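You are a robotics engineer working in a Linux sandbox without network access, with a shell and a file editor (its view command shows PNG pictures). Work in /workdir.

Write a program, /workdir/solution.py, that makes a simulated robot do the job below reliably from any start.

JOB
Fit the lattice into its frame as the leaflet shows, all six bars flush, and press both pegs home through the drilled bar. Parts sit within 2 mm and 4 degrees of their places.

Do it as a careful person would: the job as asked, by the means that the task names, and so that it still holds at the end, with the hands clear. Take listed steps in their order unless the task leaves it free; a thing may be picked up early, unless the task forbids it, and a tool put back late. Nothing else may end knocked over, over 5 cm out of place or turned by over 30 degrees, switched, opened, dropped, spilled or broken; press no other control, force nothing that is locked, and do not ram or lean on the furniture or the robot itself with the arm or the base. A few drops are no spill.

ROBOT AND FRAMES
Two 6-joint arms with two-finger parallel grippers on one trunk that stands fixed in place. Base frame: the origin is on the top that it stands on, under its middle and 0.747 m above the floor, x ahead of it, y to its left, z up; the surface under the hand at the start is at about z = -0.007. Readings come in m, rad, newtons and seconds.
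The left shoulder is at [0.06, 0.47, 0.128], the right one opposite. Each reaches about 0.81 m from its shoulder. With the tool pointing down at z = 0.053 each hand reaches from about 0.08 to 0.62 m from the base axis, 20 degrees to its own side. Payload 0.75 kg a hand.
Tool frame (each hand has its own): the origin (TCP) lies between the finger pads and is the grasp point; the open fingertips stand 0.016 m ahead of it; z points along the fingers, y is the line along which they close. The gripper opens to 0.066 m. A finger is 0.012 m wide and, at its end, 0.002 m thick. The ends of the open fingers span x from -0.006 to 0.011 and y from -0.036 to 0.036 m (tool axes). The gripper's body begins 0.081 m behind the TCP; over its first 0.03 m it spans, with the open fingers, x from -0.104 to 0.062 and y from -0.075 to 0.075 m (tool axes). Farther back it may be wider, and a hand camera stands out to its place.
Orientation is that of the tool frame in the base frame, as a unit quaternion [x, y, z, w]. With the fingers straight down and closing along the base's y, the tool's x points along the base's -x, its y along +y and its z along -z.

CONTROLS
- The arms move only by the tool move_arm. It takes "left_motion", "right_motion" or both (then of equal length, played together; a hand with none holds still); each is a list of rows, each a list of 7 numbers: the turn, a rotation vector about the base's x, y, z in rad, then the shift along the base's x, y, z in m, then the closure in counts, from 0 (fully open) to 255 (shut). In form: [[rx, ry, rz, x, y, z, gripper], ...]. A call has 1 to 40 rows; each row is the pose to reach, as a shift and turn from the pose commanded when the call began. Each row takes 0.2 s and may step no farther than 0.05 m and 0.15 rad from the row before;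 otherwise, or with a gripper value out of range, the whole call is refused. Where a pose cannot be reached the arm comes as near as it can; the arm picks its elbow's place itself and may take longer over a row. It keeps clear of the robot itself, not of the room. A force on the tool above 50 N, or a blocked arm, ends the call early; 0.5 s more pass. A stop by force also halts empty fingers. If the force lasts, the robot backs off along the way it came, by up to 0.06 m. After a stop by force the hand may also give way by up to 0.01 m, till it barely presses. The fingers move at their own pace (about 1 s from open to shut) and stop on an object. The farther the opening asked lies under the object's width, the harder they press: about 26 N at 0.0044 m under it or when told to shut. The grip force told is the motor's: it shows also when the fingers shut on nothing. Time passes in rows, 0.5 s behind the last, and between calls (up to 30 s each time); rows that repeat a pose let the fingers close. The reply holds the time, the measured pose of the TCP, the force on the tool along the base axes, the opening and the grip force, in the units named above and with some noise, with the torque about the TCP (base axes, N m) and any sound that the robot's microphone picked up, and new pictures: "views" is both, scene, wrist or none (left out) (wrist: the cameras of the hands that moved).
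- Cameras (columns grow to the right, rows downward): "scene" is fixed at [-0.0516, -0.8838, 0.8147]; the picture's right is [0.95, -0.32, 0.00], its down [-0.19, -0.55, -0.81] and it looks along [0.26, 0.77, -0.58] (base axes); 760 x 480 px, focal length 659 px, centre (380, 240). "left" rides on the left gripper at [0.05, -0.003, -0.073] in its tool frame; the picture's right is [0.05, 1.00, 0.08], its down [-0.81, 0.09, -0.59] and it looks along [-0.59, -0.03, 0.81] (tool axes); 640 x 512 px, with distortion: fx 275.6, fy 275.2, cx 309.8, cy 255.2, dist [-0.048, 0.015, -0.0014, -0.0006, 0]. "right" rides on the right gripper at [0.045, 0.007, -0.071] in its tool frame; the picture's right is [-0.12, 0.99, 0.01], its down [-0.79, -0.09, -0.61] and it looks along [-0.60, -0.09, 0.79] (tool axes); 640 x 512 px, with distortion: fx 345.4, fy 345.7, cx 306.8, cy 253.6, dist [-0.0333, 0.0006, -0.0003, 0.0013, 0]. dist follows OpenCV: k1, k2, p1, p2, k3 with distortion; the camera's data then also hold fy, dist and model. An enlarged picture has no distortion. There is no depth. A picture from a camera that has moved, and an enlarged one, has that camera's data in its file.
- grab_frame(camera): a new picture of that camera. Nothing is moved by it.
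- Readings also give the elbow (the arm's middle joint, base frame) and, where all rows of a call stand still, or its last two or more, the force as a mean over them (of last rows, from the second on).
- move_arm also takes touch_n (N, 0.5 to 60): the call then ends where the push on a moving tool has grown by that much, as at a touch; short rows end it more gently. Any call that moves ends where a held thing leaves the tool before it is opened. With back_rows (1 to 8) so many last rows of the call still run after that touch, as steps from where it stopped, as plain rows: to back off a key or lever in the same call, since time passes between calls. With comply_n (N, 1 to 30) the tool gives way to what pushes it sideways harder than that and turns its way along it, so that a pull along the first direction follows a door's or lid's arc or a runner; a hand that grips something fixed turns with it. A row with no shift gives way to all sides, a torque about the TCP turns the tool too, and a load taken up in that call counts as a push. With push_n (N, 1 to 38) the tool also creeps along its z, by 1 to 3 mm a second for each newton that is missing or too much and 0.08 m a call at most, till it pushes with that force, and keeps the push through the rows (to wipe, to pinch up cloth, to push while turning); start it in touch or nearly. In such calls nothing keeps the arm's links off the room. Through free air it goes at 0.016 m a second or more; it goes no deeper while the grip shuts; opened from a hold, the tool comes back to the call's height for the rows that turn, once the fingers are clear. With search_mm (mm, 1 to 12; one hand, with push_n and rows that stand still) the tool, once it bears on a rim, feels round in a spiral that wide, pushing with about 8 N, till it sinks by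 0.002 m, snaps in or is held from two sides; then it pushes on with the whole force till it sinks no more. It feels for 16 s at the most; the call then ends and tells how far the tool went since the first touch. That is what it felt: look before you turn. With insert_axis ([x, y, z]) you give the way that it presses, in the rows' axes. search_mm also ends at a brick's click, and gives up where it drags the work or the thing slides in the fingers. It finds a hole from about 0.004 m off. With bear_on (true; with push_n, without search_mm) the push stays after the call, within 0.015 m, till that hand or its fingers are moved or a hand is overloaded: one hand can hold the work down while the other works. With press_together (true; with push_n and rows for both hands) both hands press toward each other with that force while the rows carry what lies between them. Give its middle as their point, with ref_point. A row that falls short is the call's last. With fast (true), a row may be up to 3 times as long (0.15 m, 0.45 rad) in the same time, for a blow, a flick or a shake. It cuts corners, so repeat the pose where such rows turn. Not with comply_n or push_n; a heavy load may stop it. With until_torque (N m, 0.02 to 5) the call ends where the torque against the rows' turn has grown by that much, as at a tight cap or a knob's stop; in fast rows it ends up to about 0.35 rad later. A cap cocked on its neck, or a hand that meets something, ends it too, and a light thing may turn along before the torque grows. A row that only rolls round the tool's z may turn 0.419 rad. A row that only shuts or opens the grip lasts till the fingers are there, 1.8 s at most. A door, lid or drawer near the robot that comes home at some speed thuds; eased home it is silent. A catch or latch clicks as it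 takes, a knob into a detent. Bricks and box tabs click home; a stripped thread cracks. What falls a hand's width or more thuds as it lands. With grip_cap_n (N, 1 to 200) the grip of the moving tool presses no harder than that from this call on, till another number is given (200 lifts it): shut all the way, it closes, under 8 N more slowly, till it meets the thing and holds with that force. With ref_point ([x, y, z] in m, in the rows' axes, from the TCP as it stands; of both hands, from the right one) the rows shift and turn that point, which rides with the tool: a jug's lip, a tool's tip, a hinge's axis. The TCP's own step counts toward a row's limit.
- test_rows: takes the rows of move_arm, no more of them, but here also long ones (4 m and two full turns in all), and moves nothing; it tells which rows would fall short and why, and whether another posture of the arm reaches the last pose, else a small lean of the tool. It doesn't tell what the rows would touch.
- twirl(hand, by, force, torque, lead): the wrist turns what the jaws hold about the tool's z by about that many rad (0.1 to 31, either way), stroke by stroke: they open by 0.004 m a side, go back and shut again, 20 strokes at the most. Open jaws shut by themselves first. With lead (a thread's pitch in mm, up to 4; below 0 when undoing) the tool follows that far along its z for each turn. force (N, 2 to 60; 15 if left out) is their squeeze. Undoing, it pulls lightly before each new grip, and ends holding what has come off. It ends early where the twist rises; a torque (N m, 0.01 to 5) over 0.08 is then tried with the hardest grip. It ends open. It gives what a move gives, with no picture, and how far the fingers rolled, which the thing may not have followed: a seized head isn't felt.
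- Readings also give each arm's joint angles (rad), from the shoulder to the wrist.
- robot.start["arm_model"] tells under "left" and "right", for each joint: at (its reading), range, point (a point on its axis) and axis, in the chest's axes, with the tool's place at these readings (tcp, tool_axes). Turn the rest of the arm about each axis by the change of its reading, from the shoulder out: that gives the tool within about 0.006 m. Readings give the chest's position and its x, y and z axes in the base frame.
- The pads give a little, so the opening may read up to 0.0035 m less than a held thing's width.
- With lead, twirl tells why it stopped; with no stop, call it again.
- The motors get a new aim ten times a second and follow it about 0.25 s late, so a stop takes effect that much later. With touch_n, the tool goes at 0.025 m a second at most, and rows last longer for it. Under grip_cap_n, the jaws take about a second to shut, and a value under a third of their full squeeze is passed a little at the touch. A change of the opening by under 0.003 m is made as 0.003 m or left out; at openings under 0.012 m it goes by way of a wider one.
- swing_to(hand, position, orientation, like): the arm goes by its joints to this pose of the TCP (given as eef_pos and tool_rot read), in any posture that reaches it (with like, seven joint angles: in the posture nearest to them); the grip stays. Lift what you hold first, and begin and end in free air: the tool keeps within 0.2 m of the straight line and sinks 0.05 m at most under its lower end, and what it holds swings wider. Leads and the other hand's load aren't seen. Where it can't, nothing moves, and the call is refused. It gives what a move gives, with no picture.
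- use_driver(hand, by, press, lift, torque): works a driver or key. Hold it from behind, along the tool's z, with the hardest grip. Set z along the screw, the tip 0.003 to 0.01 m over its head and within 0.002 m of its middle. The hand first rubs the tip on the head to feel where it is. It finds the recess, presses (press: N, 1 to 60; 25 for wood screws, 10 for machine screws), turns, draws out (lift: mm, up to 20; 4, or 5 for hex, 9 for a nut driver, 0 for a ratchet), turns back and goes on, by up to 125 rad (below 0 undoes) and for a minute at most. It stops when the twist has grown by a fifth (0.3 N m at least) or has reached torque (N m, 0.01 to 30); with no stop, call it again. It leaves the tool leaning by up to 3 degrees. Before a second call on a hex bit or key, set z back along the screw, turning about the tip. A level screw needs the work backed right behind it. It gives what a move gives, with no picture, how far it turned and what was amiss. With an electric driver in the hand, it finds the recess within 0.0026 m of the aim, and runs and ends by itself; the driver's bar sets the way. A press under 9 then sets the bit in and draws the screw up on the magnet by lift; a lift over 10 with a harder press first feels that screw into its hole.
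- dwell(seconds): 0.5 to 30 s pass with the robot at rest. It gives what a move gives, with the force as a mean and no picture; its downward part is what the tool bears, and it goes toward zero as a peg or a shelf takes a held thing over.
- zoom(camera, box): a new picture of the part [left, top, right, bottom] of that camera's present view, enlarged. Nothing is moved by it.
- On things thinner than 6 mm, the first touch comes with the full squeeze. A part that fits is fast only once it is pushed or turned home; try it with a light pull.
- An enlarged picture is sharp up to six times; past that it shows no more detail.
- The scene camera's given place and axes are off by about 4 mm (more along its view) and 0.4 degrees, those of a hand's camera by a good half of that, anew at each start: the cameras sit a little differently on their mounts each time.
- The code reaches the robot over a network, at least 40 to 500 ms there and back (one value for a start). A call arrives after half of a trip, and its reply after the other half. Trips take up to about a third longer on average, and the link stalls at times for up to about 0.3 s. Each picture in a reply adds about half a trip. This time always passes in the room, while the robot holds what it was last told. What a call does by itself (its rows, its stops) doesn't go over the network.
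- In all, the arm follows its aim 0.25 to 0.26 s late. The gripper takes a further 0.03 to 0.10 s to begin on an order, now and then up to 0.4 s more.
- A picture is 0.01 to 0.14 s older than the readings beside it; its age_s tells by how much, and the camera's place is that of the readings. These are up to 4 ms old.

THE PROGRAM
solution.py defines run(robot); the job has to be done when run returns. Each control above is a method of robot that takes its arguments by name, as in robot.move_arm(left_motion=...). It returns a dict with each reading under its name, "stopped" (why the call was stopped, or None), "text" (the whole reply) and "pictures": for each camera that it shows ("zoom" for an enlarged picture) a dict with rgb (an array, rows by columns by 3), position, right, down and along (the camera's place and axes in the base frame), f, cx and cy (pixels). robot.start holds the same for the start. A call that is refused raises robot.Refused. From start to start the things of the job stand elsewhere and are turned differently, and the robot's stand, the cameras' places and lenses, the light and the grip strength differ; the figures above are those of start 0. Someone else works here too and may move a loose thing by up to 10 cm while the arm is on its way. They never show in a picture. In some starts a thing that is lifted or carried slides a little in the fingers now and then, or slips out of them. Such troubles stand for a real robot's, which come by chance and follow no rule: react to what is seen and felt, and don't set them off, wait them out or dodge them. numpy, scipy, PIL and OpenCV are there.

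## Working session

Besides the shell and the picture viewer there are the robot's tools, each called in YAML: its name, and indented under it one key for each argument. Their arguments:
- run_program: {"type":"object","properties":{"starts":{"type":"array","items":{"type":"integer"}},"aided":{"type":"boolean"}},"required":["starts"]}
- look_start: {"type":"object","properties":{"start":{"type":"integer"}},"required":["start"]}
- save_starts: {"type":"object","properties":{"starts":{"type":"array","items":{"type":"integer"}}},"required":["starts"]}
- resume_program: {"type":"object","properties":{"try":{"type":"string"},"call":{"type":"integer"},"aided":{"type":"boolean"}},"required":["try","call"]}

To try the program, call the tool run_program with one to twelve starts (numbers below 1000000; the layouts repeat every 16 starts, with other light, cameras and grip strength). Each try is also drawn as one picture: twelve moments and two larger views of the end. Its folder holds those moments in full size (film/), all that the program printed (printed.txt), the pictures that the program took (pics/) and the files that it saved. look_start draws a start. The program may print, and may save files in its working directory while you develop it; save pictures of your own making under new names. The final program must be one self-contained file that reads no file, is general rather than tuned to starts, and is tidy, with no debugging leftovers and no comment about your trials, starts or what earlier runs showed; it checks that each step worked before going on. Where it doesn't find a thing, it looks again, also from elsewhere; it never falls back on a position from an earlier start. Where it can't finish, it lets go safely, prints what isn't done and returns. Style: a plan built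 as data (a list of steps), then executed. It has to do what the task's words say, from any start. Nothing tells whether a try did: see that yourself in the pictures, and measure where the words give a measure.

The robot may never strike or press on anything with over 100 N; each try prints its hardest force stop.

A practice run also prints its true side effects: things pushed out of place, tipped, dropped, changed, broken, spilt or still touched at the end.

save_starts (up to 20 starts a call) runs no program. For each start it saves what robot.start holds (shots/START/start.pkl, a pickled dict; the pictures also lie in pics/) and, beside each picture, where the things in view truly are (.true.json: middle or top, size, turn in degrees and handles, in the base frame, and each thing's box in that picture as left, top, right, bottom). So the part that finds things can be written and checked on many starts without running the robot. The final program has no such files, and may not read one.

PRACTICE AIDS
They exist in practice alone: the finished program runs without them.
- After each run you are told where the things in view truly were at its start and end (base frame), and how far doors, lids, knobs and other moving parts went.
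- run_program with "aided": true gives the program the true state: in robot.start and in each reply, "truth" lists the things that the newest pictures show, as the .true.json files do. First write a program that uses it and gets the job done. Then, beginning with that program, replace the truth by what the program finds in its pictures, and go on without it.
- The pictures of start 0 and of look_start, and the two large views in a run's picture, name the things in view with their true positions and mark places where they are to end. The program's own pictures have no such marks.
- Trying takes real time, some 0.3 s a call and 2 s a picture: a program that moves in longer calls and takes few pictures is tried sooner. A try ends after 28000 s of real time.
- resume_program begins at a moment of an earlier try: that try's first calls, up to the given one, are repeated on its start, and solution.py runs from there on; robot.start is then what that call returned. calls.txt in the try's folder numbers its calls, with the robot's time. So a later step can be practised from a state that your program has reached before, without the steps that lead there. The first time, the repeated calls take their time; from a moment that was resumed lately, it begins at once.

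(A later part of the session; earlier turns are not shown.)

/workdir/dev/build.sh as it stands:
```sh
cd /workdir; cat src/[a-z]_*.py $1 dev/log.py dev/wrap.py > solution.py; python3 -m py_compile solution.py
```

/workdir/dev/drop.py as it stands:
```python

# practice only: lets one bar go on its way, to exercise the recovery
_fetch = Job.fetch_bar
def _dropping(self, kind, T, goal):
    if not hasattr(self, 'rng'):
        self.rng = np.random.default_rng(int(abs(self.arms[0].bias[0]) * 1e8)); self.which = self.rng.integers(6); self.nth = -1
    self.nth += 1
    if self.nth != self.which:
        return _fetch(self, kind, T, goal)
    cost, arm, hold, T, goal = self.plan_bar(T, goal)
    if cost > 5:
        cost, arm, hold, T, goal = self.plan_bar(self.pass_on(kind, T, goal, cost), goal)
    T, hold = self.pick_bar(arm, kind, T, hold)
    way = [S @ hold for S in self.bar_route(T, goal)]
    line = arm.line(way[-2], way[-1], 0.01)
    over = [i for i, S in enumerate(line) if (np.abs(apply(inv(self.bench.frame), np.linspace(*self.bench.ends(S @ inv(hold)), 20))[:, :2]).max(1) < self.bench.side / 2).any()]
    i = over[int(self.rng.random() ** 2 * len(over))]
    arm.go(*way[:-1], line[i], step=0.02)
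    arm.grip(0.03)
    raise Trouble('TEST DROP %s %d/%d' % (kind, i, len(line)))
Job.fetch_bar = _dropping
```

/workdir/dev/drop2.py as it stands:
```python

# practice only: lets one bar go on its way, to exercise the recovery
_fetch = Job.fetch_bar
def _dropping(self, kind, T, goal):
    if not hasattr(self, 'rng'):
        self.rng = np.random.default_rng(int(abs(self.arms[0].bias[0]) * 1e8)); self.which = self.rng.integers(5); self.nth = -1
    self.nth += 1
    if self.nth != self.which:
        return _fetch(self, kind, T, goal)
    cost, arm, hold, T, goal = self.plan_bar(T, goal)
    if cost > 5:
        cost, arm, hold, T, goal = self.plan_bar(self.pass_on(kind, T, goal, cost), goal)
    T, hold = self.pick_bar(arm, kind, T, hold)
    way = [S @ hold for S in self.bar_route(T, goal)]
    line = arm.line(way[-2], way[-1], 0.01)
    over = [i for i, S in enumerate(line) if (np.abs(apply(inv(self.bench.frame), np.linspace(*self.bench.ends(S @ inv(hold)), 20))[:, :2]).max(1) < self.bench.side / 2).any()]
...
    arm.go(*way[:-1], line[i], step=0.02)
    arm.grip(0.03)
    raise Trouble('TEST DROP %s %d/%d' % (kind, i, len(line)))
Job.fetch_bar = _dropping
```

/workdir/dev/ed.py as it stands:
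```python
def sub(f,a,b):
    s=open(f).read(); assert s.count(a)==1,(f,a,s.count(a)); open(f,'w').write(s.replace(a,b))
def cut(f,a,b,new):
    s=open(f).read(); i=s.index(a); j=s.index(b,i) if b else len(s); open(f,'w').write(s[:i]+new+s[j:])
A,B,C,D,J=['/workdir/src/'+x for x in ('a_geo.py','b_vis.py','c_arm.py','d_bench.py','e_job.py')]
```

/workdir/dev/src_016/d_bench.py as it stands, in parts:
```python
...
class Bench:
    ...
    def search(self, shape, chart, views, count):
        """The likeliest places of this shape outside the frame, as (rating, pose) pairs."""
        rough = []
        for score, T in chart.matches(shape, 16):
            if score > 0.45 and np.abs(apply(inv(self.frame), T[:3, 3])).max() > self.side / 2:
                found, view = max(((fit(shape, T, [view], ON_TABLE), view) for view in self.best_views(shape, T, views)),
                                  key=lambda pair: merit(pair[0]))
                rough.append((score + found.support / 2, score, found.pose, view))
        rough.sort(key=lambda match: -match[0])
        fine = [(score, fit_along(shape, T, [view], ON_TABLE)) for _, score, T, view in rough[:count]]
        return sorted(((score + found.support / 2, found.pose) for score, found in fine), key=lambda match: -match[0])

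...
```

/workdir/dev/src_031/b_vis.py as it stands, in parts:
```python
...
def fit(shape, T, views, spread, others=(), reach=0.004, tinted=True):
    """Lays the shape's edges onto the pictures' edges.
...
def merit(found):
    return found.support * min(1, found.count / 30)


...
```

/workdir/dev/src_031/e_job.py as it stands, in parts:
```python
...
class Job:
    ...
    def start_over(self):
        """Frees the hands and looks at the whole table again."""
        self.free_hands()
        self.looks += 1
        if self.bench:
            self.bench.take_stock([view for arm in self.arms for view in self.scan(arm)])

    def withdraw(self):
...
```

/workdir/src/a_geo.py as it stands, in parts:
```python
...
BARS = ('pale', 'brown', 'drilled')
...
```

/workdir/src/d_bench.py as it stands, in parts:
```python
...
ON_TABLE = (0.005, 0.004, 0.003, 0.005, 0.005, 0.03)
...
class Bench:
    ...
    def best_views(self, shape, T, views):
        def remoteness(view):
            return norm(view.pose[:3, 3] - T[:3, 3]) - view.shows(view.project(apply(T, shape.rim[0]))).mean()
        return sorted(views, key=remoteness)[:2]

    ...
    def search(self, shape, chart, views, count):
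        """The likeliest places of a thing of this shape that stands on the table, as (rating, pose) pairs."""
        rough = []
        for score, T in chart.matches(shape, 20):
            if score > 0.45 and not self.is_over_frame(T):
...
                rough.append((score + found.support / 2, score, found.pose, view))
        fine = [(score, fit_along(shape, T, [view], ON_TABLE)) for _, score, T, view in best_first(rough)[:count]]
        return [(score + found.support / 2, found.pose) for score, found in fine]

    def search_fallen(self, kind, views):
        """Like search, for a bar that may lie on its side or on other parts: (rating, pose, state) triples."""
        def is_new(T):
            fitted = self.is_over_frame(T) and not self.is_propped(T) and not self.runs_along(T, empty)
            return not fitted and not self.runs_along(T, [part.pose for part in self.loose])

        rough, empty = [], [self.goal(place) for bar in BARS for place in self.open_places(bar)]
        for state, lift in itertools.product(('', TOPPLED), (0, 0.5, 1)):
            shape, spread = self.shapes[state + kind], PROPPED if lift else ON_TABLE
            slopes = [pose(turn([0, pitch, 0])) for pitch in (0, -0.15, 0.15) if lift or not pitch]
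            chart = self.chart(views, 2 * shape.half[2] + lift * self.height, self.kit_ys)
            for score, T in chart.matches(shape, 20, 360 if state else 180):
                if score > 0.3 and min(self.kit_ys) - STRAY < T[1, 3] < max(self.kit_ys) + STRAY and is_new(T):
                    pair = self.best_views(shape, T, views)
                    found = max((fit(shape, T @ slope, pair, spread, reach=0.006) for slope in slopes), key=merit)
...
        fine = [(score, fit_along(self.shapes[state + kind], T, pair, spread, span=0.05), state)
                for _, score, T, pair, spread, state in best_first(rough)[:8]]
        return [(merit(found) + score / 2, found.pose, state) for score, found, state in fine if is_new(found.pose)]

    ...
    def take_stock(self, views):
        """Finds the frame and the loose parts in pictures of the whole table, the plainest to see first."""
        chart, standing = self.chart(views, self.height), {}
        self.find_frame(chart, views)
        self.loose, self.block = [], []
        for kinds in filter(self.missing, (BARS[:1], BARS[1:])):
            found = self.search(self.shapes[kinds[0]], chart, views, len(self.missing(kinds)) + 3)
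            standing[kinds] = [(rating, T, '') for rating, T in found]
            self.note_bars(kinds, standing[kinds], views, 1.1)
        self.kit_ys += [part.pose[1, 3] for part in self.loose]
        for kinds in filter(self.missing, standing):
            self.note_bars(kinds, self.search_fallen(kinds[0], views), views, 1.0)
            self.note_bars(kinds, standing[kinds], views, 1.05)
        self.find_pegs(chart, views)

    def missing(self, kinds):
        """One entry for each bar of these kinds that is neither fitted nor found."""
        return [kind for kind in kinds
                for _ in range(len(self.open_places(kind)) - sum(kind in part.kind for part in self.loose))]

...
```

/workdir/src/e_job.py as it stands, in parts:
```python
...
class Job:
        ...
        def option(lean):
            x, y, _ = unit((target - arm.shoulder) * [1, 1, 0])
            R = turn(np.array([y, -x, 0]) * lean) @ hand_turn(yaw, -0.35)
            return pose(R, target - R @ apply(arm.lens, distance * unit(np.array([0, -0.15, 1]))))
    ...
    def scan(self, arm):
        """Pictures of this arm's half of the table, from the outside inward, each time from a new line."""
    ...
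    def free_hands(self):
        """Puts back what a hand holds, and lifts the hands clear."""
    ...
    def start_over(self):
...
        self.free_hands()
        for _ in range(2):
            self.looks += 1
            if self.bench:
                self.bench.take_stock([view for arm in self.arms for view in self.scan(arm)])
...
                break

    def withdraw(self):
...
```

```bash
cd /workdir && PYTHONPATH=dev python3 - <<'E'
from ed import *
sub(D,"self.search_fallen(kinds[0], views), views, 1.05)","self.search_fallen(kinds[0], views), views, 1.0)")
sub(D,"standing[kinds], views, 1.02)","standing[kinds], views, 1.05)")
sub(D,'''                found, view = max(((fit(shape, T, [view], ON_TABLE), view) for view in self.best_views(shape, T, views)),
                                  key=lambda option: merit(option[0]))
''','''                fits = [(fit(shape, T, [view], ON_TABLE), view) for view in self.best_views(shape, T, views)]
                found, view = max(fits, key=lambda pair: merit(pair[0]))
''')
sub(D,'''                    rough.append((merit(found) * is_new(found.pose) + score / 2, score, found.pose, pair, spread, state))
''','''                    if is_new(found.pose):
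                        rough.append((merit(found) + score / 2, score, found.pose, pair, spread, state))
''')
sub(J,'''        """Frees the hands and looks at the whole table again."""
        self.free_hands()
        self.looks += 1
        if self.bench:
            self.bench.take_stock([view for arm in self.arms for view in self.scan(arm)])
''','''        """Frees the hands and looks at the whole table again, twice if a bar is missing."""
        self.free_hands()
        for _ in range(2):
            self.looks += 1
            if self.bench:
                self.bench.take_stock([view for arm in self.arms for view in self.scan(arm)])
            if not (self.bench and self.bench.missing(BARS)):
                break
''')
s=open('dev/drop.py').read().replace("i = over[int(self.rng.random() ** 2 * len(over))]","i = int((0.25 + 0.75 * self.rng.random()) * over[0])").replace("self.rng.integers(6)","self.rng.integers(5)")
open('dev/drop2.py','w').write(s)
E
python3 dev/final.py; sh dev/build.sh dev/drop2.py
```

```text
1497 lines; long: []
```

run_program:
  starts: [16,17,18,19,20,24,25,26,27,28]
  aided: true

```text
start 16: the program ran to its end; ended at 582 s after 221 calls; force stops 0; side effects: none; picture: runs/034_start16/film.png
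truly, at the start (base frame, m): lattice frame middle [0.301, 0.055, 0.004], turned -91.0 degrees; pale lattice bar middle [0.205, 0.239, 0.004], turned 23.0 degrees; pale lattice bar middle [0.256, -0.146, 0.004], turned 175.0 degrees; pale lattice bar middle [0.269, -0.096, 0.004], turned -1.0 degrees; brown lattice bar middle [0.307, 0.315, 0.004], turned 4.0 degrees; drilled lattice bar middle [0.189, -0.224, 0.004], turned 2.0 degrees; brown lattice bar middle [0.282, 0.52, 0.004], turned -24.0 degrees; dark peg middle [0.195, 0.376, 0.018], turned 122.0 degrees; dark peg middle [0.232, 0.367, 0.018], turned -95.0 degrees; guide bar middle [0.412, -0.486, 0.0], turned -104.0 degrees; drill jig leaflet middle [0.575, -0.534, 0.124], turned -90.0 degrees; brass spacer middle [0.317, -0.294, 0.005], turned -135.0 degrees; peg block middle [0.213, 0.372, 0.002], turned -14.0 degrees; bush block middle [0.293, -0.76, 0.003], turned 0.0 degrees; lattice leaflet middle [0.542, 0.03, 0.124], turned -87.0 degrees
truly, at the end (base frame, m): lattice frame middle [0.3, 0.054, 0.004], turned -91.0 degrees; pale lattice bar middle [0.301, 0.106, 0.004], turned -1.0 degrees; pale lattice bar middle [0.299, 0.003, 0.004], turned 179.0 degrees; pale lattice bar middle [0.3, 0.054, 0.004], turned -1.0 degrees; brown lattice bar middle [0.352, 0.054, 0.004], turned -91.0 degrees; drilled lattice bar middle [0.3, 0.055, 0.004], turned 89.0 degrees; brown lattice bar middle [0.248, 0.055, 0.004], turned -91.0 degrees; dark peg middle [0.301, 0.16, 0.011], turned 110.0 degrees; peg block middle [0.212, 0.373, 0.002], turned -14.0 degrees; brass spacer middle [0.195, -0.323, 0.005], turned -114.0 degrees; brass spacer middle [0.317, -0.294, 0.005], turned -135.0 degrees; guide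 bar middle [0.412, -0.486, 0.0], turned -104.0 degrees; short rail blank middle [0.186, -0.601, 0.003], turned -124.0 degrees; drill jig leaflet middle [0.575, -0.534, 0.124], turned -90.0 degrees; red wedge middle [0.283, 0.737, 0.022], turned -111.0 degrees; dowel block middle [0.084, 0.725, 0.004], turned 56.0 degrees
Trying to fit the third pale bar: TEST DROP pale 3/16
All steps are done.

start 17: the program ran to its end; ended at 722 s after 235 calls; force stops 0; side effects: none; picture: runs/034_start17/film.png
truly, at the start (base frame, m): lattice frame middle [0.248, 0.004, 0.002], turned -95.0 degrees; pale lattice bar middle [0.29, 0.164, 0.002], turned 1.0 degrees; pale lattice bar middle [0.284, 0.236, 0.002], turned 10.0 degrees; pale lattice bar middle [0.214, -0.246, 0.002], turned -171.0 degrees; brown lattice bar middle [0.234, -0.19, 0.002], turned 7.0 degrees; drilled lattice bar middle [0.441, 0.405, 0.002], turned -171.0 degrees; brown lattice bar middle [0.288, -0.322, 0.002], turned -11.0 degrees; dark peg middle [0.384, 0.331, 0.018], turned 115.0 degrees; dark peg middle [0.425, 0.34, 0.018], turned -25.0 degrees; lattice leaflet middle [0.571, -0.005, 0.128], turned -91.0 degrees; brass spacer middle [0.356, -0.392, 0.002], turned -143.0 degrees; brass spacer middle [0.239, -0.386, 0.002], turned -35.0 degrees; peg block middle [0.404, 0.336, 0.0], turned 13.0 degrees
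truly, at the end (base frame, m): lattice frame middle [0.246, 0.005, 0.002], turned -96.0 degrees; pale lattice bar middle [0.246, 0.006, 0.002], turned -6.0 degrees; pale lattice bar middle [0.251, 0.061, 0.002], turned -6.0 degrees; pale lattice bar middle [0.24, -0.05, 0.002], turned 174.0 degrees; brown lattice bar middle [0.301, 0.0, 0.002], turned 84.0 degrees; drilled lattice bar middle [0.246, 0.006, 0.002], turned 84.0 degrees; brown lattice bar middle [0.19, 0.011, 0.002], turned 84.0 degrees; dark peg middle [0.235, -0.107, 0.01], turned 64.0 degrees; dark peg middle [0.256, 0.118, 0.01], turned -11.0 degrees; brass spacer middle [0.239, -0.386, 0.002], turned -35.0 degrees; brass spacer middle [0.356, -0.392, 0.002], turned -143.0 degrees; peg block middle [0.404, 0.337, 0.0], turned 11.0 degrees; short rail blank middle [0.206, -0.618, 0.002], turned -117.0 degrees; red wedge middle [0.305, 0.661, 0.019], turned -135.0 degrees; guide bar middle [0.409, -0.618, -0.002], turned -99.0 degrees; dowel block middle [0.091, 0.675, 0.001], turned 25.0 degrees
Trying to fit the third pale bar: TEST DROP pale 5/20
Trying to fit the second brown bar: no loose brown bar is seen
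All steps are done.

start 18: the program ran to its end; ended at 619 s after 230 calls; force stops 0; side effects: none; picture: runs/034_start18/film.png
truly, at the start (base frame, m): lattice frame middle [0.251, 0.013, 0.008], turned -72.0 degrees; pale lattice bar middle [0.22, 0.18, 0.008], turned 18.0 degrees; pale lattice bar middle [0.412, -0.248, 0.008], turned -175.0 degrees; pale lattice bar middle [0.31, -0.179, 0.008], turned 9.0 degrees; brown lattice bar middle [0.203, 0.233, 0.008], turned 22.0 degrees; drilled lattice bar middle [0.301, -0.131, 0.008], turned 14.0 degrees; brown lattice bar middle [0.064, 0.272, 0.008], turned -176.0 degrees; dark peg middle [0.206, 0.359, 0.024], turned -152.0 degrees; dark peg middle [0.246, 0.363, 0.024], turned -109.0 degrees; guide bar middle [0.476, -0.517, 0.004], turned -78.0 degrees; brass spacer middle [0.389, -0.32, 0.007], turned -124.0 degrees; peg block middle [0.226, 0.361, 0.006], turned 6.0 degrees; short rail blank middle [0.263, -0.595, 0.008], turned -95.0 degrees; brass spacer middle [0.297, -0.304, 0.007], turned -90.0 degrees; drill jig leaflet middle [0.677, -0.487, 0.136], turned -76.0 degrees; bush block middle [0.455, -0.773, 0.006], turned 14.0 degrees
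truly, at the end (base frame, m): lattice frame middle [0.251, 0.013, 0.008], turned -72.0 degrees; pale lattice bar middle [0.234, 0.065, 0.008], turned 18.0 degrees; pale lattice bar middle [0.268, -0.039, 0.008], turned -162.0 degrees; pale lattice bar middle [0.251, 0.013, 0.008], turned 18.0 degrees; brown lattice bar middle [0.199, -0.004, 0.008], turned -72.0 degrees; drilled lattice bar middle [0.251, 0.013, 0.008], turned 108.0 degrees; brown lattice bar middle [0.303, 0.03, 0.008], turned 108.0 degrees; dark peg middle [0.285, -0.092, 0.016], turned -176.0 degrees; dark peg middle [0.217, 0.118, 0.016], turned -144.0 degrees; peg block middle [0.225, 0.362, 0.006], turned 6.0 degrees; brass spacer middle [0.297, -0.304, 0.007], turned -90.0 degrees; short rail blank middle [0.263, -0.595, 0.008], turned -95.0 degrees; brass spacer middle [0.389, -0.32, 0.007], turned -124.0 degrees; red wedge middle [0.116, 0.617, 0.023], turned -73.0 degrees; guide bar middle [0.476, -0.517, 0.004], turned -78.0 degrees; drill jig leaflet middle [0.677, -0.487, 0.136], turned -76.0 degrees
Trying to fit the first pale bar: TEST DROP pale 2/12
Trying to fit the first pale bar: the pale bar is not where it was
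All steps are done.

start 19: the program ran to its end; ended at 523 s after 203 calls; force stops 0; side effects: none; picture: runs/034_start19/film.png
truly, at the start (base frame, m): lattice frame middle [0.317, -0.006, 0.007], turned -77.0 degrees; pale lattice bar middle [0.28, -0.187, 0.007], turned -166.0 degrees; pale lattice bar middle [0.418, -0.249, 0.007], turned 13.0 degrees; pale lattice bar middle [0.298, 0.222, 0.007], turned -164.0 degrees; brown lattice bar middle [0.291, 0.157, 0.007], turned -162.0 degrees; drilled lattice bar middle [0.154, 0.241, 0.007], turned -174.0 degrees; brown lattice bar middle [0.46, -0.197, 0.007], turned 10.0 degrees; dark peg middle [0.298, 0.322, 0.023], turned 45.0 degrees; dark peg middle [0.337, 0.338, 0.023], turned 135.0 degrees; lattice leaflet middle [0.585, 0.108, 0.133], turned -79.0 degrees; brass spacer middle [0.379, -0.327, 0.006], turned -83.0 degrees; peg block middle [0.317, 0.33, 0.005], turned 22.0 degrees; brass spacer middle [0.445, -0.322, 0.006], turned -108.0 degrees
truly, at the end (base frame, m): lattice frame middle [0.314, -0.003, 0.007], turned -76.0 degrees; pale lattice bar middle [0.314, -0.003, 0.007], turned -167.0 degrees; pale lattice bar middle [0.327, -0.058, 0.007], turned 13.0 degrees; pale lattice bar middle [0.301, 0.052, 0.007], turned -166.0 degrees; brown lattice bar middle [0.369, 0.01, 0.007], turned 104.0 degrees; drilled lattice bar middle [0.314, -0.003, 0.007], turned 104.0 degrees; brown lattice bar middle [0.259, -0.016, 0.007], turned 104.0 degrees; dark peg middle [0.287, 0.109, 0.015], turned 104.0 degrees; peg block middle [0.318, 0.332, 0.005], turned 22.0 degrees; brass spacer middle [0.379, -0.327, 0.006], turned -83.0 degrees; short rail blank middle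 [0.283, -0.619, 0.007], turned -88.0 degrees; red wedge middle [0.219, 0.654, 0.022], turned -87.0 degrees; brass spacer middle [0.445, -0.322, 0.006], turned -108.0 degrees; dowel block middle [0.017, 0.62, 0.006], turned 8.0 degrees; guide bar middle [0.582, -0.586, 0.003], turned -73.0 degrees
Trying to fit the first pale bar: the pale bar is not where it was
All steps are done.

start 20: the program ran to its end; ended at 542 s after 207 calls; force stops 0; side effects: none; picture: runs/034_start20/film.png
truly, at the start (base frame, m): lattice frame middle [0.21, 0.007, 0.003], turned 98.0 degrees; pale lattice bar middle [0.281, -0.143, 0.003], turned -172.0 degrees; pale lattice bar middle [0.339, -0.278, 0.003], turned -155.0 degrees; pale lattice bar middle [0.195, 0.191, 0.003], turned 7.0 degrees; brown lattice bar middle [0.342, 0.328, 0.003], turned -170.0 degrees; drilled lattice bar middle [0.234, 0.231, 0.003], turned -170.0 degrees; brown lattice bar middle [0.311, -0.204, 0.003], turned 16.0 degrees; dark peg middle [0.1, 0.305, 0.018], turned -60.0 degrees; dark peg middle [0.139, 0.307, 0.018], turned -72.0 degrees; lattice leaflet middle [0.495, 0.089, 0.122], turned -80.0 degrees; brass spacer middle [0.373, -0.333, 0.003], turned -86.0 degrees; peg block middle [0.12, 0.306, 0.002], turned 2.0 degrees; brass spacer middle [0.26, -0.388, 0.003], turned -108.0 degrees
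truly, at the end (base frame, m): lattice frame middle [0.214, 0.015, 0.003], turned 99.0 degrees; pale lattice bar middle [0.214, 0.015, 0.003], turned -171.0 degrees; pale lattice bar middle [0.223, -0.037, 0.003], turned -171.0 degrees; pale lattice bar middle [0.206, 0.067, 0.003], turned 9.0 degrees; brown lattice bar middle [0.266, 0.023, 0.003], turned 99.0 degrees; drilled lattice bar middle [0.214, 0.015, 0.003], turned 99.0 degrees; brown lattice bar middle [0.162, 0.007, 0.003], turned 99.0 degrees; dark peg middle [0.198, 0.121, 0.011], turned -52.0 degrees; dark peg middle [0.231, -0.091, 0.01], turned -85.0 degrees; brass spacer middle [0.26, -0.388, 0.003], turned -108.0 degrees; short rail blank middle [0.218, -0.564, 0.004], turned -105.0 degrees; brass spacer middle [0.373, -0.333, 0.003], turned -86.0 degrees; peg block middle [0.12, 0.307, 0.002], turned 2.0 degrees; guide bar middle [0.508, -0.529, 0.0], turned -84.0 degrees; drill jig leaflet middle [0.637, -0.512, 0.122], turned -80.0 degrees; bush block middle [0.394, -0.781, 0.002], turned 10.0 degrees
Trying to fit the third pale bar: TEST DROP pale 20/31
All steps are done.

start 24: the program ran to its end; ended at 648 s after 249 calls; force stops 0; side effects: none; picture: runs/034_start24/film.png
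truly, at the start (base frame, m): lattice frame middle [0.299, -0.107, 0.009], turned -107.0 degrees; pale lattice bar middle [0.331, 0.063, 0.009], turned -3.0 degrees; pale lattice bar middle [0.255, 0.251, 0.009], turned 149.0 degrees; pale lattice bar middle [0.354, -0.444, 0.009], turned 163.0 degrees; brown lattice bar middle [0.302, -0.303, 0.009], turned 167.0 degrees; drilled lattice bar middle [0.407, 0.112, 0.009], turned 175.0 degrees; brown lattice bar middle [0.249, -0.333, 0.009], turned -9.0 degrees; dark peg middle [0.454, 0.227, 0.025], turned 89.0 degrees; peg block middle [0.474, 0.223, 0.008], turned -12.0 degrees; lattice leaflet middle [0.584, -0.208, 0.128], turned -97.0 degrees; brass spacer middle [0.277, -0.512, 0.009], turned -142.0 degrees; brass spacer middle [0.223, -0.5, 0.009], turned -84.0 degrees
truly, at the end (base frame, m): lattice frame middle [0.298, -0.103, 0.009], turned -107.0 degrees; pale lattice bar middle [0.298, -0.103, 0.009], turned -17.0 degrees; pale lattice bar middle [0.314, -0.05, 0.009], turned 163.0 degrees; pale lattice bar middle [0.282, -0.156, 0.009], turned 163.0 degrees; brown lattice bar middle [0.245, -0.087, 0.009], turned -107.0 degrees; drilled lattice bar middle [0.298, -0.103, 0.009], turned 73.0 degrees; brown lattice bar middle [0.351, -0.119, 0.009], turned 73.0 degrees; dark peg middle [0.329, 0.004, 0.017], turned 62.0 degrees; dark peg middle [0.266, -0.21, 0.017], turned 90.0 degrees; red wedge middle [0.309, 0.532, 0.026], turned -43.0 degrees; brass spacer middle [0.277, -0.512, 0.009], turned -142.0 degrees; brass spacer middle [0.223, -0.5, 0.009], turned -84.0 degrees; dowel block middle [0.258, 0.6, 0.008], turned 16.0 degrees; short rail blank middle [0.155, -0.643, 0.009], turned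 -108.0 degrees; guide bar middle [0.364, -0.725, 0.006], turned -89.0 degrees; peg block middle [0.471, 0.225, 0.008], turned -12.0 degrees
Trying to fit the first pale bar: the pale bar is not where it was
Trying to fit the first brown bar: TEST DROP brown 5/43
Trying to fit the second brown bar: the right arm stopped: stopped in row 4 (right hand): the held thing left the tool; the commanded pose is now the measured one
All steps are done.

start 25: the program ran to its end; ended at 513 s after 160 calls; force stops 0; side effects: none; picture: runs/034_start25/film.png
truly, at the start (base frame, m): lattice frame middle [0.301, 0.058, 0.005], turned -76.0 degrees; pale lattice bar middle [0.281, 0.204, 0.005], turned 10.0 degrees; pale lattice bar middle [0.372, -0.266, 0.005], turned -166.0 degrees; pale lattice bar middle [0.246, 0.307, 0.005], turned 7.0 degrees; brown lattice bar middle [0.257, -0.132, 0.005], turned 22.0 degrees; drilled lattice bar middle [0.326, 0.27, 0.005], turned -163.0 degrees; brown lattice bar middle [0.319, -0.189, 0.005], turned -162.0 degrees; dark peg middle [0.336, 0.433, 0.02], turned 35.0 degrees; dark peg middle [0.371, 0.45, 0.02], turned 148.0 degrees; lattice leaflet middle [0.554, 0.067, 0.124], turned -74.0 degrees; brass spacer middle [0.434, -0.349, 0.005], turned -40.0 degrees; brass spacer middle [0.3, -0.386, 0.005], turned -48.0 degrees; peg block middle [0.353, 0.442, 0.003], turned 26.0 degrees
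truly, at the end (base frame, m): lattice frame middle [0.304, 0.058, 0.005], turned -77.0 degrees; pale lattice bar middle [0.292, 0.11, 0.005], turned 13.0 degrees; pale lattice bar middle [0.372, -0.266, 0.005], turned -166.0 degrees; pale lattice bar middle [0.263, 0.179, 0.005], turned 15.0 degrees; brown lattice bar middle [0.257, -0.132, 0.005], turned 22.0 degrees; drilled lattice bar middle [0.326, 0.27, 0.005], turned -163.0 degrees; brown lattice bar middle [0.319, -0.189, 0.005], turned -162.0 degrees; dark peg middle [0.336, 0.433, 0.02], turned 35.0 degrees; brass spacer middle [0.3, -0.386, 0.005], turned -48.0 degrees; peg block middle [0.353, 0.442, 0.003], turned 26.0 degrees; short rail blank middle [0.29, -0.546, 0.005], turned -73.0 degrees; brass spacer middle [0.434, -0.349, 0.005], turned -40.0 degrees; red wedge middle [0.119, 0.683, 0.02], turned -83.0 degrees; guide bar middle [0.532, -0.495, 0.001], turned -89.0 degrees; bush block middle [0.468, -0.75, 0.004], turned 12.0 degrees; dowel block middle [-0.03, 0.688, 0.004], turned 1.0 degrees
Trying to fit the first pale bar: TEST DROP pale 11/21
Trying to fit the second pale bar: the hand does not get to the pale bar
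Trying to fit the second pale bar: the hand does not get to the pale bar
Trying to fit the second pale bar: the hand does not get to the pale bar
Trying to fit the second pale bar: the hand does not get to the pale bar
Trying to fit the second pale bar: the hand does not get to the pale bar
Not done: fit the second pale bar; fit the third pale bar; fit the first brown bar; fit the second brown bar; fit the drilled bar; set the first peg; press the first peg home; set the second peg; press the second peg home; check that all bars are flush

start 26: the program ran to its end; ended at 681 s after 236 calls; force stops 0; side effects: none; picture: runs/034_start26/film.png
truly, at the start (base frame, m): lattice frame middle [0.318, -0.022, 0.007], turned -82.0 degrees; pale lattice bar middle [0.372, 0.428, 0.007], turned 172.0 degrees; pale lattice bar middle [0.36, 0.265, 0.007], turned -170.0 degrees; pale lattice bar middle [0.321, -0.311, 0.007], turned -178.0 degrees; brown lattice bar middle [0.372, 0.197, 0.007], turned 28.0 degrees; drilled lattice bar middle [0.385, -0.202, 0.007], turned 171.0 degrees; brown lattice bar middle [0.294, -0.26, 0.007], turned 3.0 degrees; dark peg middle [0.4, 0.327, 0.024], turned 161.0 degrees; dark peg middle [0.443, 0.328, 0.024], turned 141.0 degrees; peg block middle [0.421, 0.327, 0.006], turned 1.0 degrees; lattice leaflet middle [0.616, 0.002, 0.121], turned -87.0 degrees; brass spacer middle [0.373, -0.367, 0.006], turned -94.0 degrees; brass spacer middle [0.437, -0.367, 0.006], turned -76.0 degrees
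truly, at the end (base frame, m): lattice frame middle [0.317, -0.022, 0.007], turned -83.0 degrees; pale lattice bar middle [0.31, 0.035, 0.007], turned -173.0 degrees; pale lattice bar middle [0.317, -0.022, 0.007], turned -173.0 degrees; pale lattice bar middle [0.324, -0.08, 0.007], turned -173.0 degrees; brown lattice bar middle [0.26, -0.03, 0.007], turned -83.0 degrees; drilled lattice bar middle [0.317, -0.022, 0.007], turned -83.0 degrees; brown lattice bar middle [0.375, -0.015, 0.007], turned 97.0 degrees; dark peg middle [0.332, -0.138, 0.015], turned 71.0 degrees; dark peg middle [0.302, 0.094, 0.015], turned 132.0 degrees; short rail blank middle [0.233, -0.561, 0.007], turned -95.0 degrees; brass spacer middle [0.373, -0.367, 0.006], turned -94.0 degrees; red wedge middle [0.232, 0.625, 0.024], turned -140.0 degrees; brass spacer middle [0.437, -0.367, 0.006], turned -76.0 degrees; peg block middle [0.42, 0.327, 0.006], turned 1.0 degrees; guide bar middle [0.491, -0.562, 0.003], turned -74.0 degrees
Trying to fit the second pale bar: the pale bar is not where it was
Trying to fit the first brown bar: TEST DROP brown 0/35
All steps are done.

start 27: the program ran to its end; ended at 580 s after 219 calls; force stops 0; side effects: none; picture: runs/034_start27/film.png
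truly, at the start (base frame, m): lattice frame middle [0.255, 0.029, 0.007], turned -74.0 degrees; pale lattice bar middle [0.26, 0.197, 0.007], turned 13.0 degrees; pale lattice bar middle [0.388, -0.239, 0.007], turned -177.0 degrees; pale lattice bar middle [0.278, -0.211, 0.007], turned -172.0 degrees; brown lattice bar middle [0.205, -0.149, 0.007], turned 12.0 degrees; drilled lattice bar middle [0.194, 0.253, 0.007], turned -169.0 degrees; brown lattice bar middle [0.288, 0.351, 0.007], turned -163.0 degrees; brass spacer middle [0.403, -0.292, 0.006], turned -114.0 degrees; lattice leaflet middle [0.558, 0.076, 0.135], turned -85.0 degrees; brass spacer middle [0.237, -0.354, 0.006], turned -29.0 degrees; peg block middle [0.093, 0.304, 0.005], turned -13.0 degrees
truly, at the end (base frame, m): lattice frame middle [0.252, 0.028, 0.007], turned -74.0 degrees; pale lattice bar middle [0.237, 0.082, 0.007], turned 16.0 degrees; pale lattice bar middle [0.267, -0.025, 0.007], turned -164.0 degrees; pale lattice bar middle [0.252, 0.028, 0.007], turned -164.0 degrees; brown lattice bar middle [0.199, 0.013, 0.007], turned 106.0 degrees; drilled lattice bar middle [0.252, 0.028, 0.007], turned 106.0 degrees; brown lattice bar middle [0.305, 0.043, 0.007], turned 106.0 degrees; dark peg middle [0.221, 0.136, 0.014], turned -170.0 degrees; short rail blank middle [0.25, -0.514, 0.007], turned -67.0 degrees; brass spacer middle [0.237, -0.354, 0.006], turned -29.0 degrees; brass spacer middle [0.403, -0.292, 0.006], turned -114.0 degrees; peg block middle [0.092, 0.304, 0.005], turned -13.0 degrees; guide bar middle [0.483, -0.508, 0.003], turned -97.0 degrees; red wedge middle [0.175, 0.705, 0.022], turned -29.0 degrees; drill jig leaflet middle [0.644, -0.513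, 0.135], turned -82.0 degrees; bush block middle [0.396, -0.777, 0.006], turned 8.0 degrees
Trying to fit the first brown bar: the brown bar is not where it was
All steps are done.

start 28: the program ran to its end; ended at 601 s after 218 calls; force stops 0; side effects: none; picture: runs/034_start28/film.png
truly, at the start (base frame, m): lattice frame middle [0.251, 0.0, 0.004], turned 93.0 degrees; pale lattice bar middle [0.507, -0.277, 0.004], turned -164.0 degrees; pale lattice bar middle [0.33, -0.194, 0.004], turned 7.0 degrees; pale lattice bar middle [0.177, 0.267, 0.004], turned 7.0 degrees; brown lattice bar middle [0.278, 0.153, 0.004], turned 178.0 degrees; drilled lattice bar middle [0.261, 0.228, 0.004], turned -164.0 degrees; brown lattice bar middle [0.354, -0.235, 0.004], turned 13.0 degrees; dark peg middle [0.235, 0.354, 0.019], turned -133.0 degrees; dark peg middle [0.273, 0.341, 0.019], turned 44.0 degrees; peg block middle [0.254, 0.348, 0.002], turned -19.0 degrees; lattice leaflet middle [0.559, 0.053, 0.135], turned -81.0 degrees; brass spacer middle [0.388, -0.416, 0.003], turned -89.0 degrees; brass spacer middle [0.295, -0.45, 0.003], turned -79.0 degrees
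truly, at the end (base frame, m): lattice frame middle [0.249, -0.002, 0.004], turned 94.0 degrees; pale lattice bar middle [0.252, -0.057, 0.004], turned -176.0 degrees; pale lattice bar middle [0.249, -0.002, 0.004], turned -176.0 degrees; pale lattice bar middle [0.245, 0.053, 0.004], turned 4.0 degrees; brown lattice bar middle [0.304, 0.001, 0.004], turned 94.0 degrees; drilled lattice bar middle [0.249, -0.002, 0.004], turned 94.0 degrees; brown lattice bar middle [0.194, -0.006, 0.004], turned 94.0 degrees; dark peg middle [0.255, -0.113, 0.011], turned 168.0 degrees; dark peg middle [0.241, 0.109, 0.011], turned 11.0 degrees; brass spacer middle [0.295, -0.45, 0.003], turned -79.0 degrees; peg block middle [0.253, 0.349, 0.002], turned -20.0 degrees; brass spacer middle [0.388, -0.416, 0.003], turned -89.0 degrees; short rail blank middle [0.285, -0.64, 0.004], turned -85.0 degrees; guide bar middle [0.492, -0.572, -0.001], turned -73.0 degrees
Trying to fit the second pale bar: TEST DROP pale 6/21
All steps are done.
```

```bash
cd /workdir && ls && wc -l src/* && cat dev/final.py && tail -40 runs/034_start25/printed.txt
```

```text
__pycache__
dev
pics
runs
shots
solution.py
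src
start0
v
  109 src/a_geo.py
  303 src/b_vis.py
  226 src/c_arm.py
  297 src/d_bench.py
  598 src/e_job.py
 1533 total
"""Builds the final solution.py: the sources without their trace lines."""
import glob, re, ast
text = ''.join(open(f).read() for f in sorted(glob.glob('/workdir/src/[a-z]_*.py')))
text = ''.join(l for l in text.splitlines(True) if not re.match(r'\s*say\(', l))
assert 'say(' not in text
ast.parse(text)
open('/workdir/solution.py', 'w').write(text)
print(len(text.splitlines()), 'lines; long:', [(i + 1, len(l)) for i, l in enumerate(text.splitlines()) if len(l) > 120])
tree = ast.parse(text)
loads = [n.id for n in ast.walk(tree) if isinstance(n, ast.Name) and isinstance(n.ctx, ast.Load)] + [n.attr for n in ast.walk(tree) if isinstance(n, ast.Attribute) and isinstance(n.ctx, ast.Load)]
for f in ast.walk(tree):
    if isinstance(f, ast.FunctionDef):
        st = {n.id for n in ast.walk(f) if isinstance(n, ast.Name) and isinstance(n.ctx, ast.Store)} | {a.arg for a in f.args.args}
        ld = {n.id for n in ast.walk(f) if isinstance(n, ast.Name) and isinstance(n.ctx, ast.Load)}
        if st - ld - {'_', 'self'}: print('unused in', f.name, st - ld - {'_', 'self'})
        if f.name not in loads and f.name not in ('run', '__init__'): print('unused def', f.name)
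for n in tree.body:
    if isinstance(n, ast.Assign):
        for t in ast.walk(n):
            if isinstance(t, ast.Name) and isinstance(t.ctx, ast.Store) and t.id not in loads: print('unused global', t.id)
for n in ast.walk(tree):
    if isinstance(n, ast.Attribute) and isinstance(n.ctx, ast.Store) and n.attr not in loads: print('unused attr', n.attr)
Trying to fit the first pale bar: TEST DROP pale 11/21
Trying to fit the second pale bar: the hand does not get to the pale bar
Trying to fit the second pale bar: the hand does not get to the pale bar
Trying to fit the second pale bar: the hand does not get to the pale bar
Trying to fit the second pale bar: the hand does not get to the pale bar
Trying to fit the second pale bar: the hand does not get to the pale bar
Not done: fit the second pale bar; fit the third pale bar; fit the first brown bar; fit the second brown bar; fit the drilled bar; set the first peg; press the first peg home; set the second peg; press the second peg home; check that all bars are flush
```

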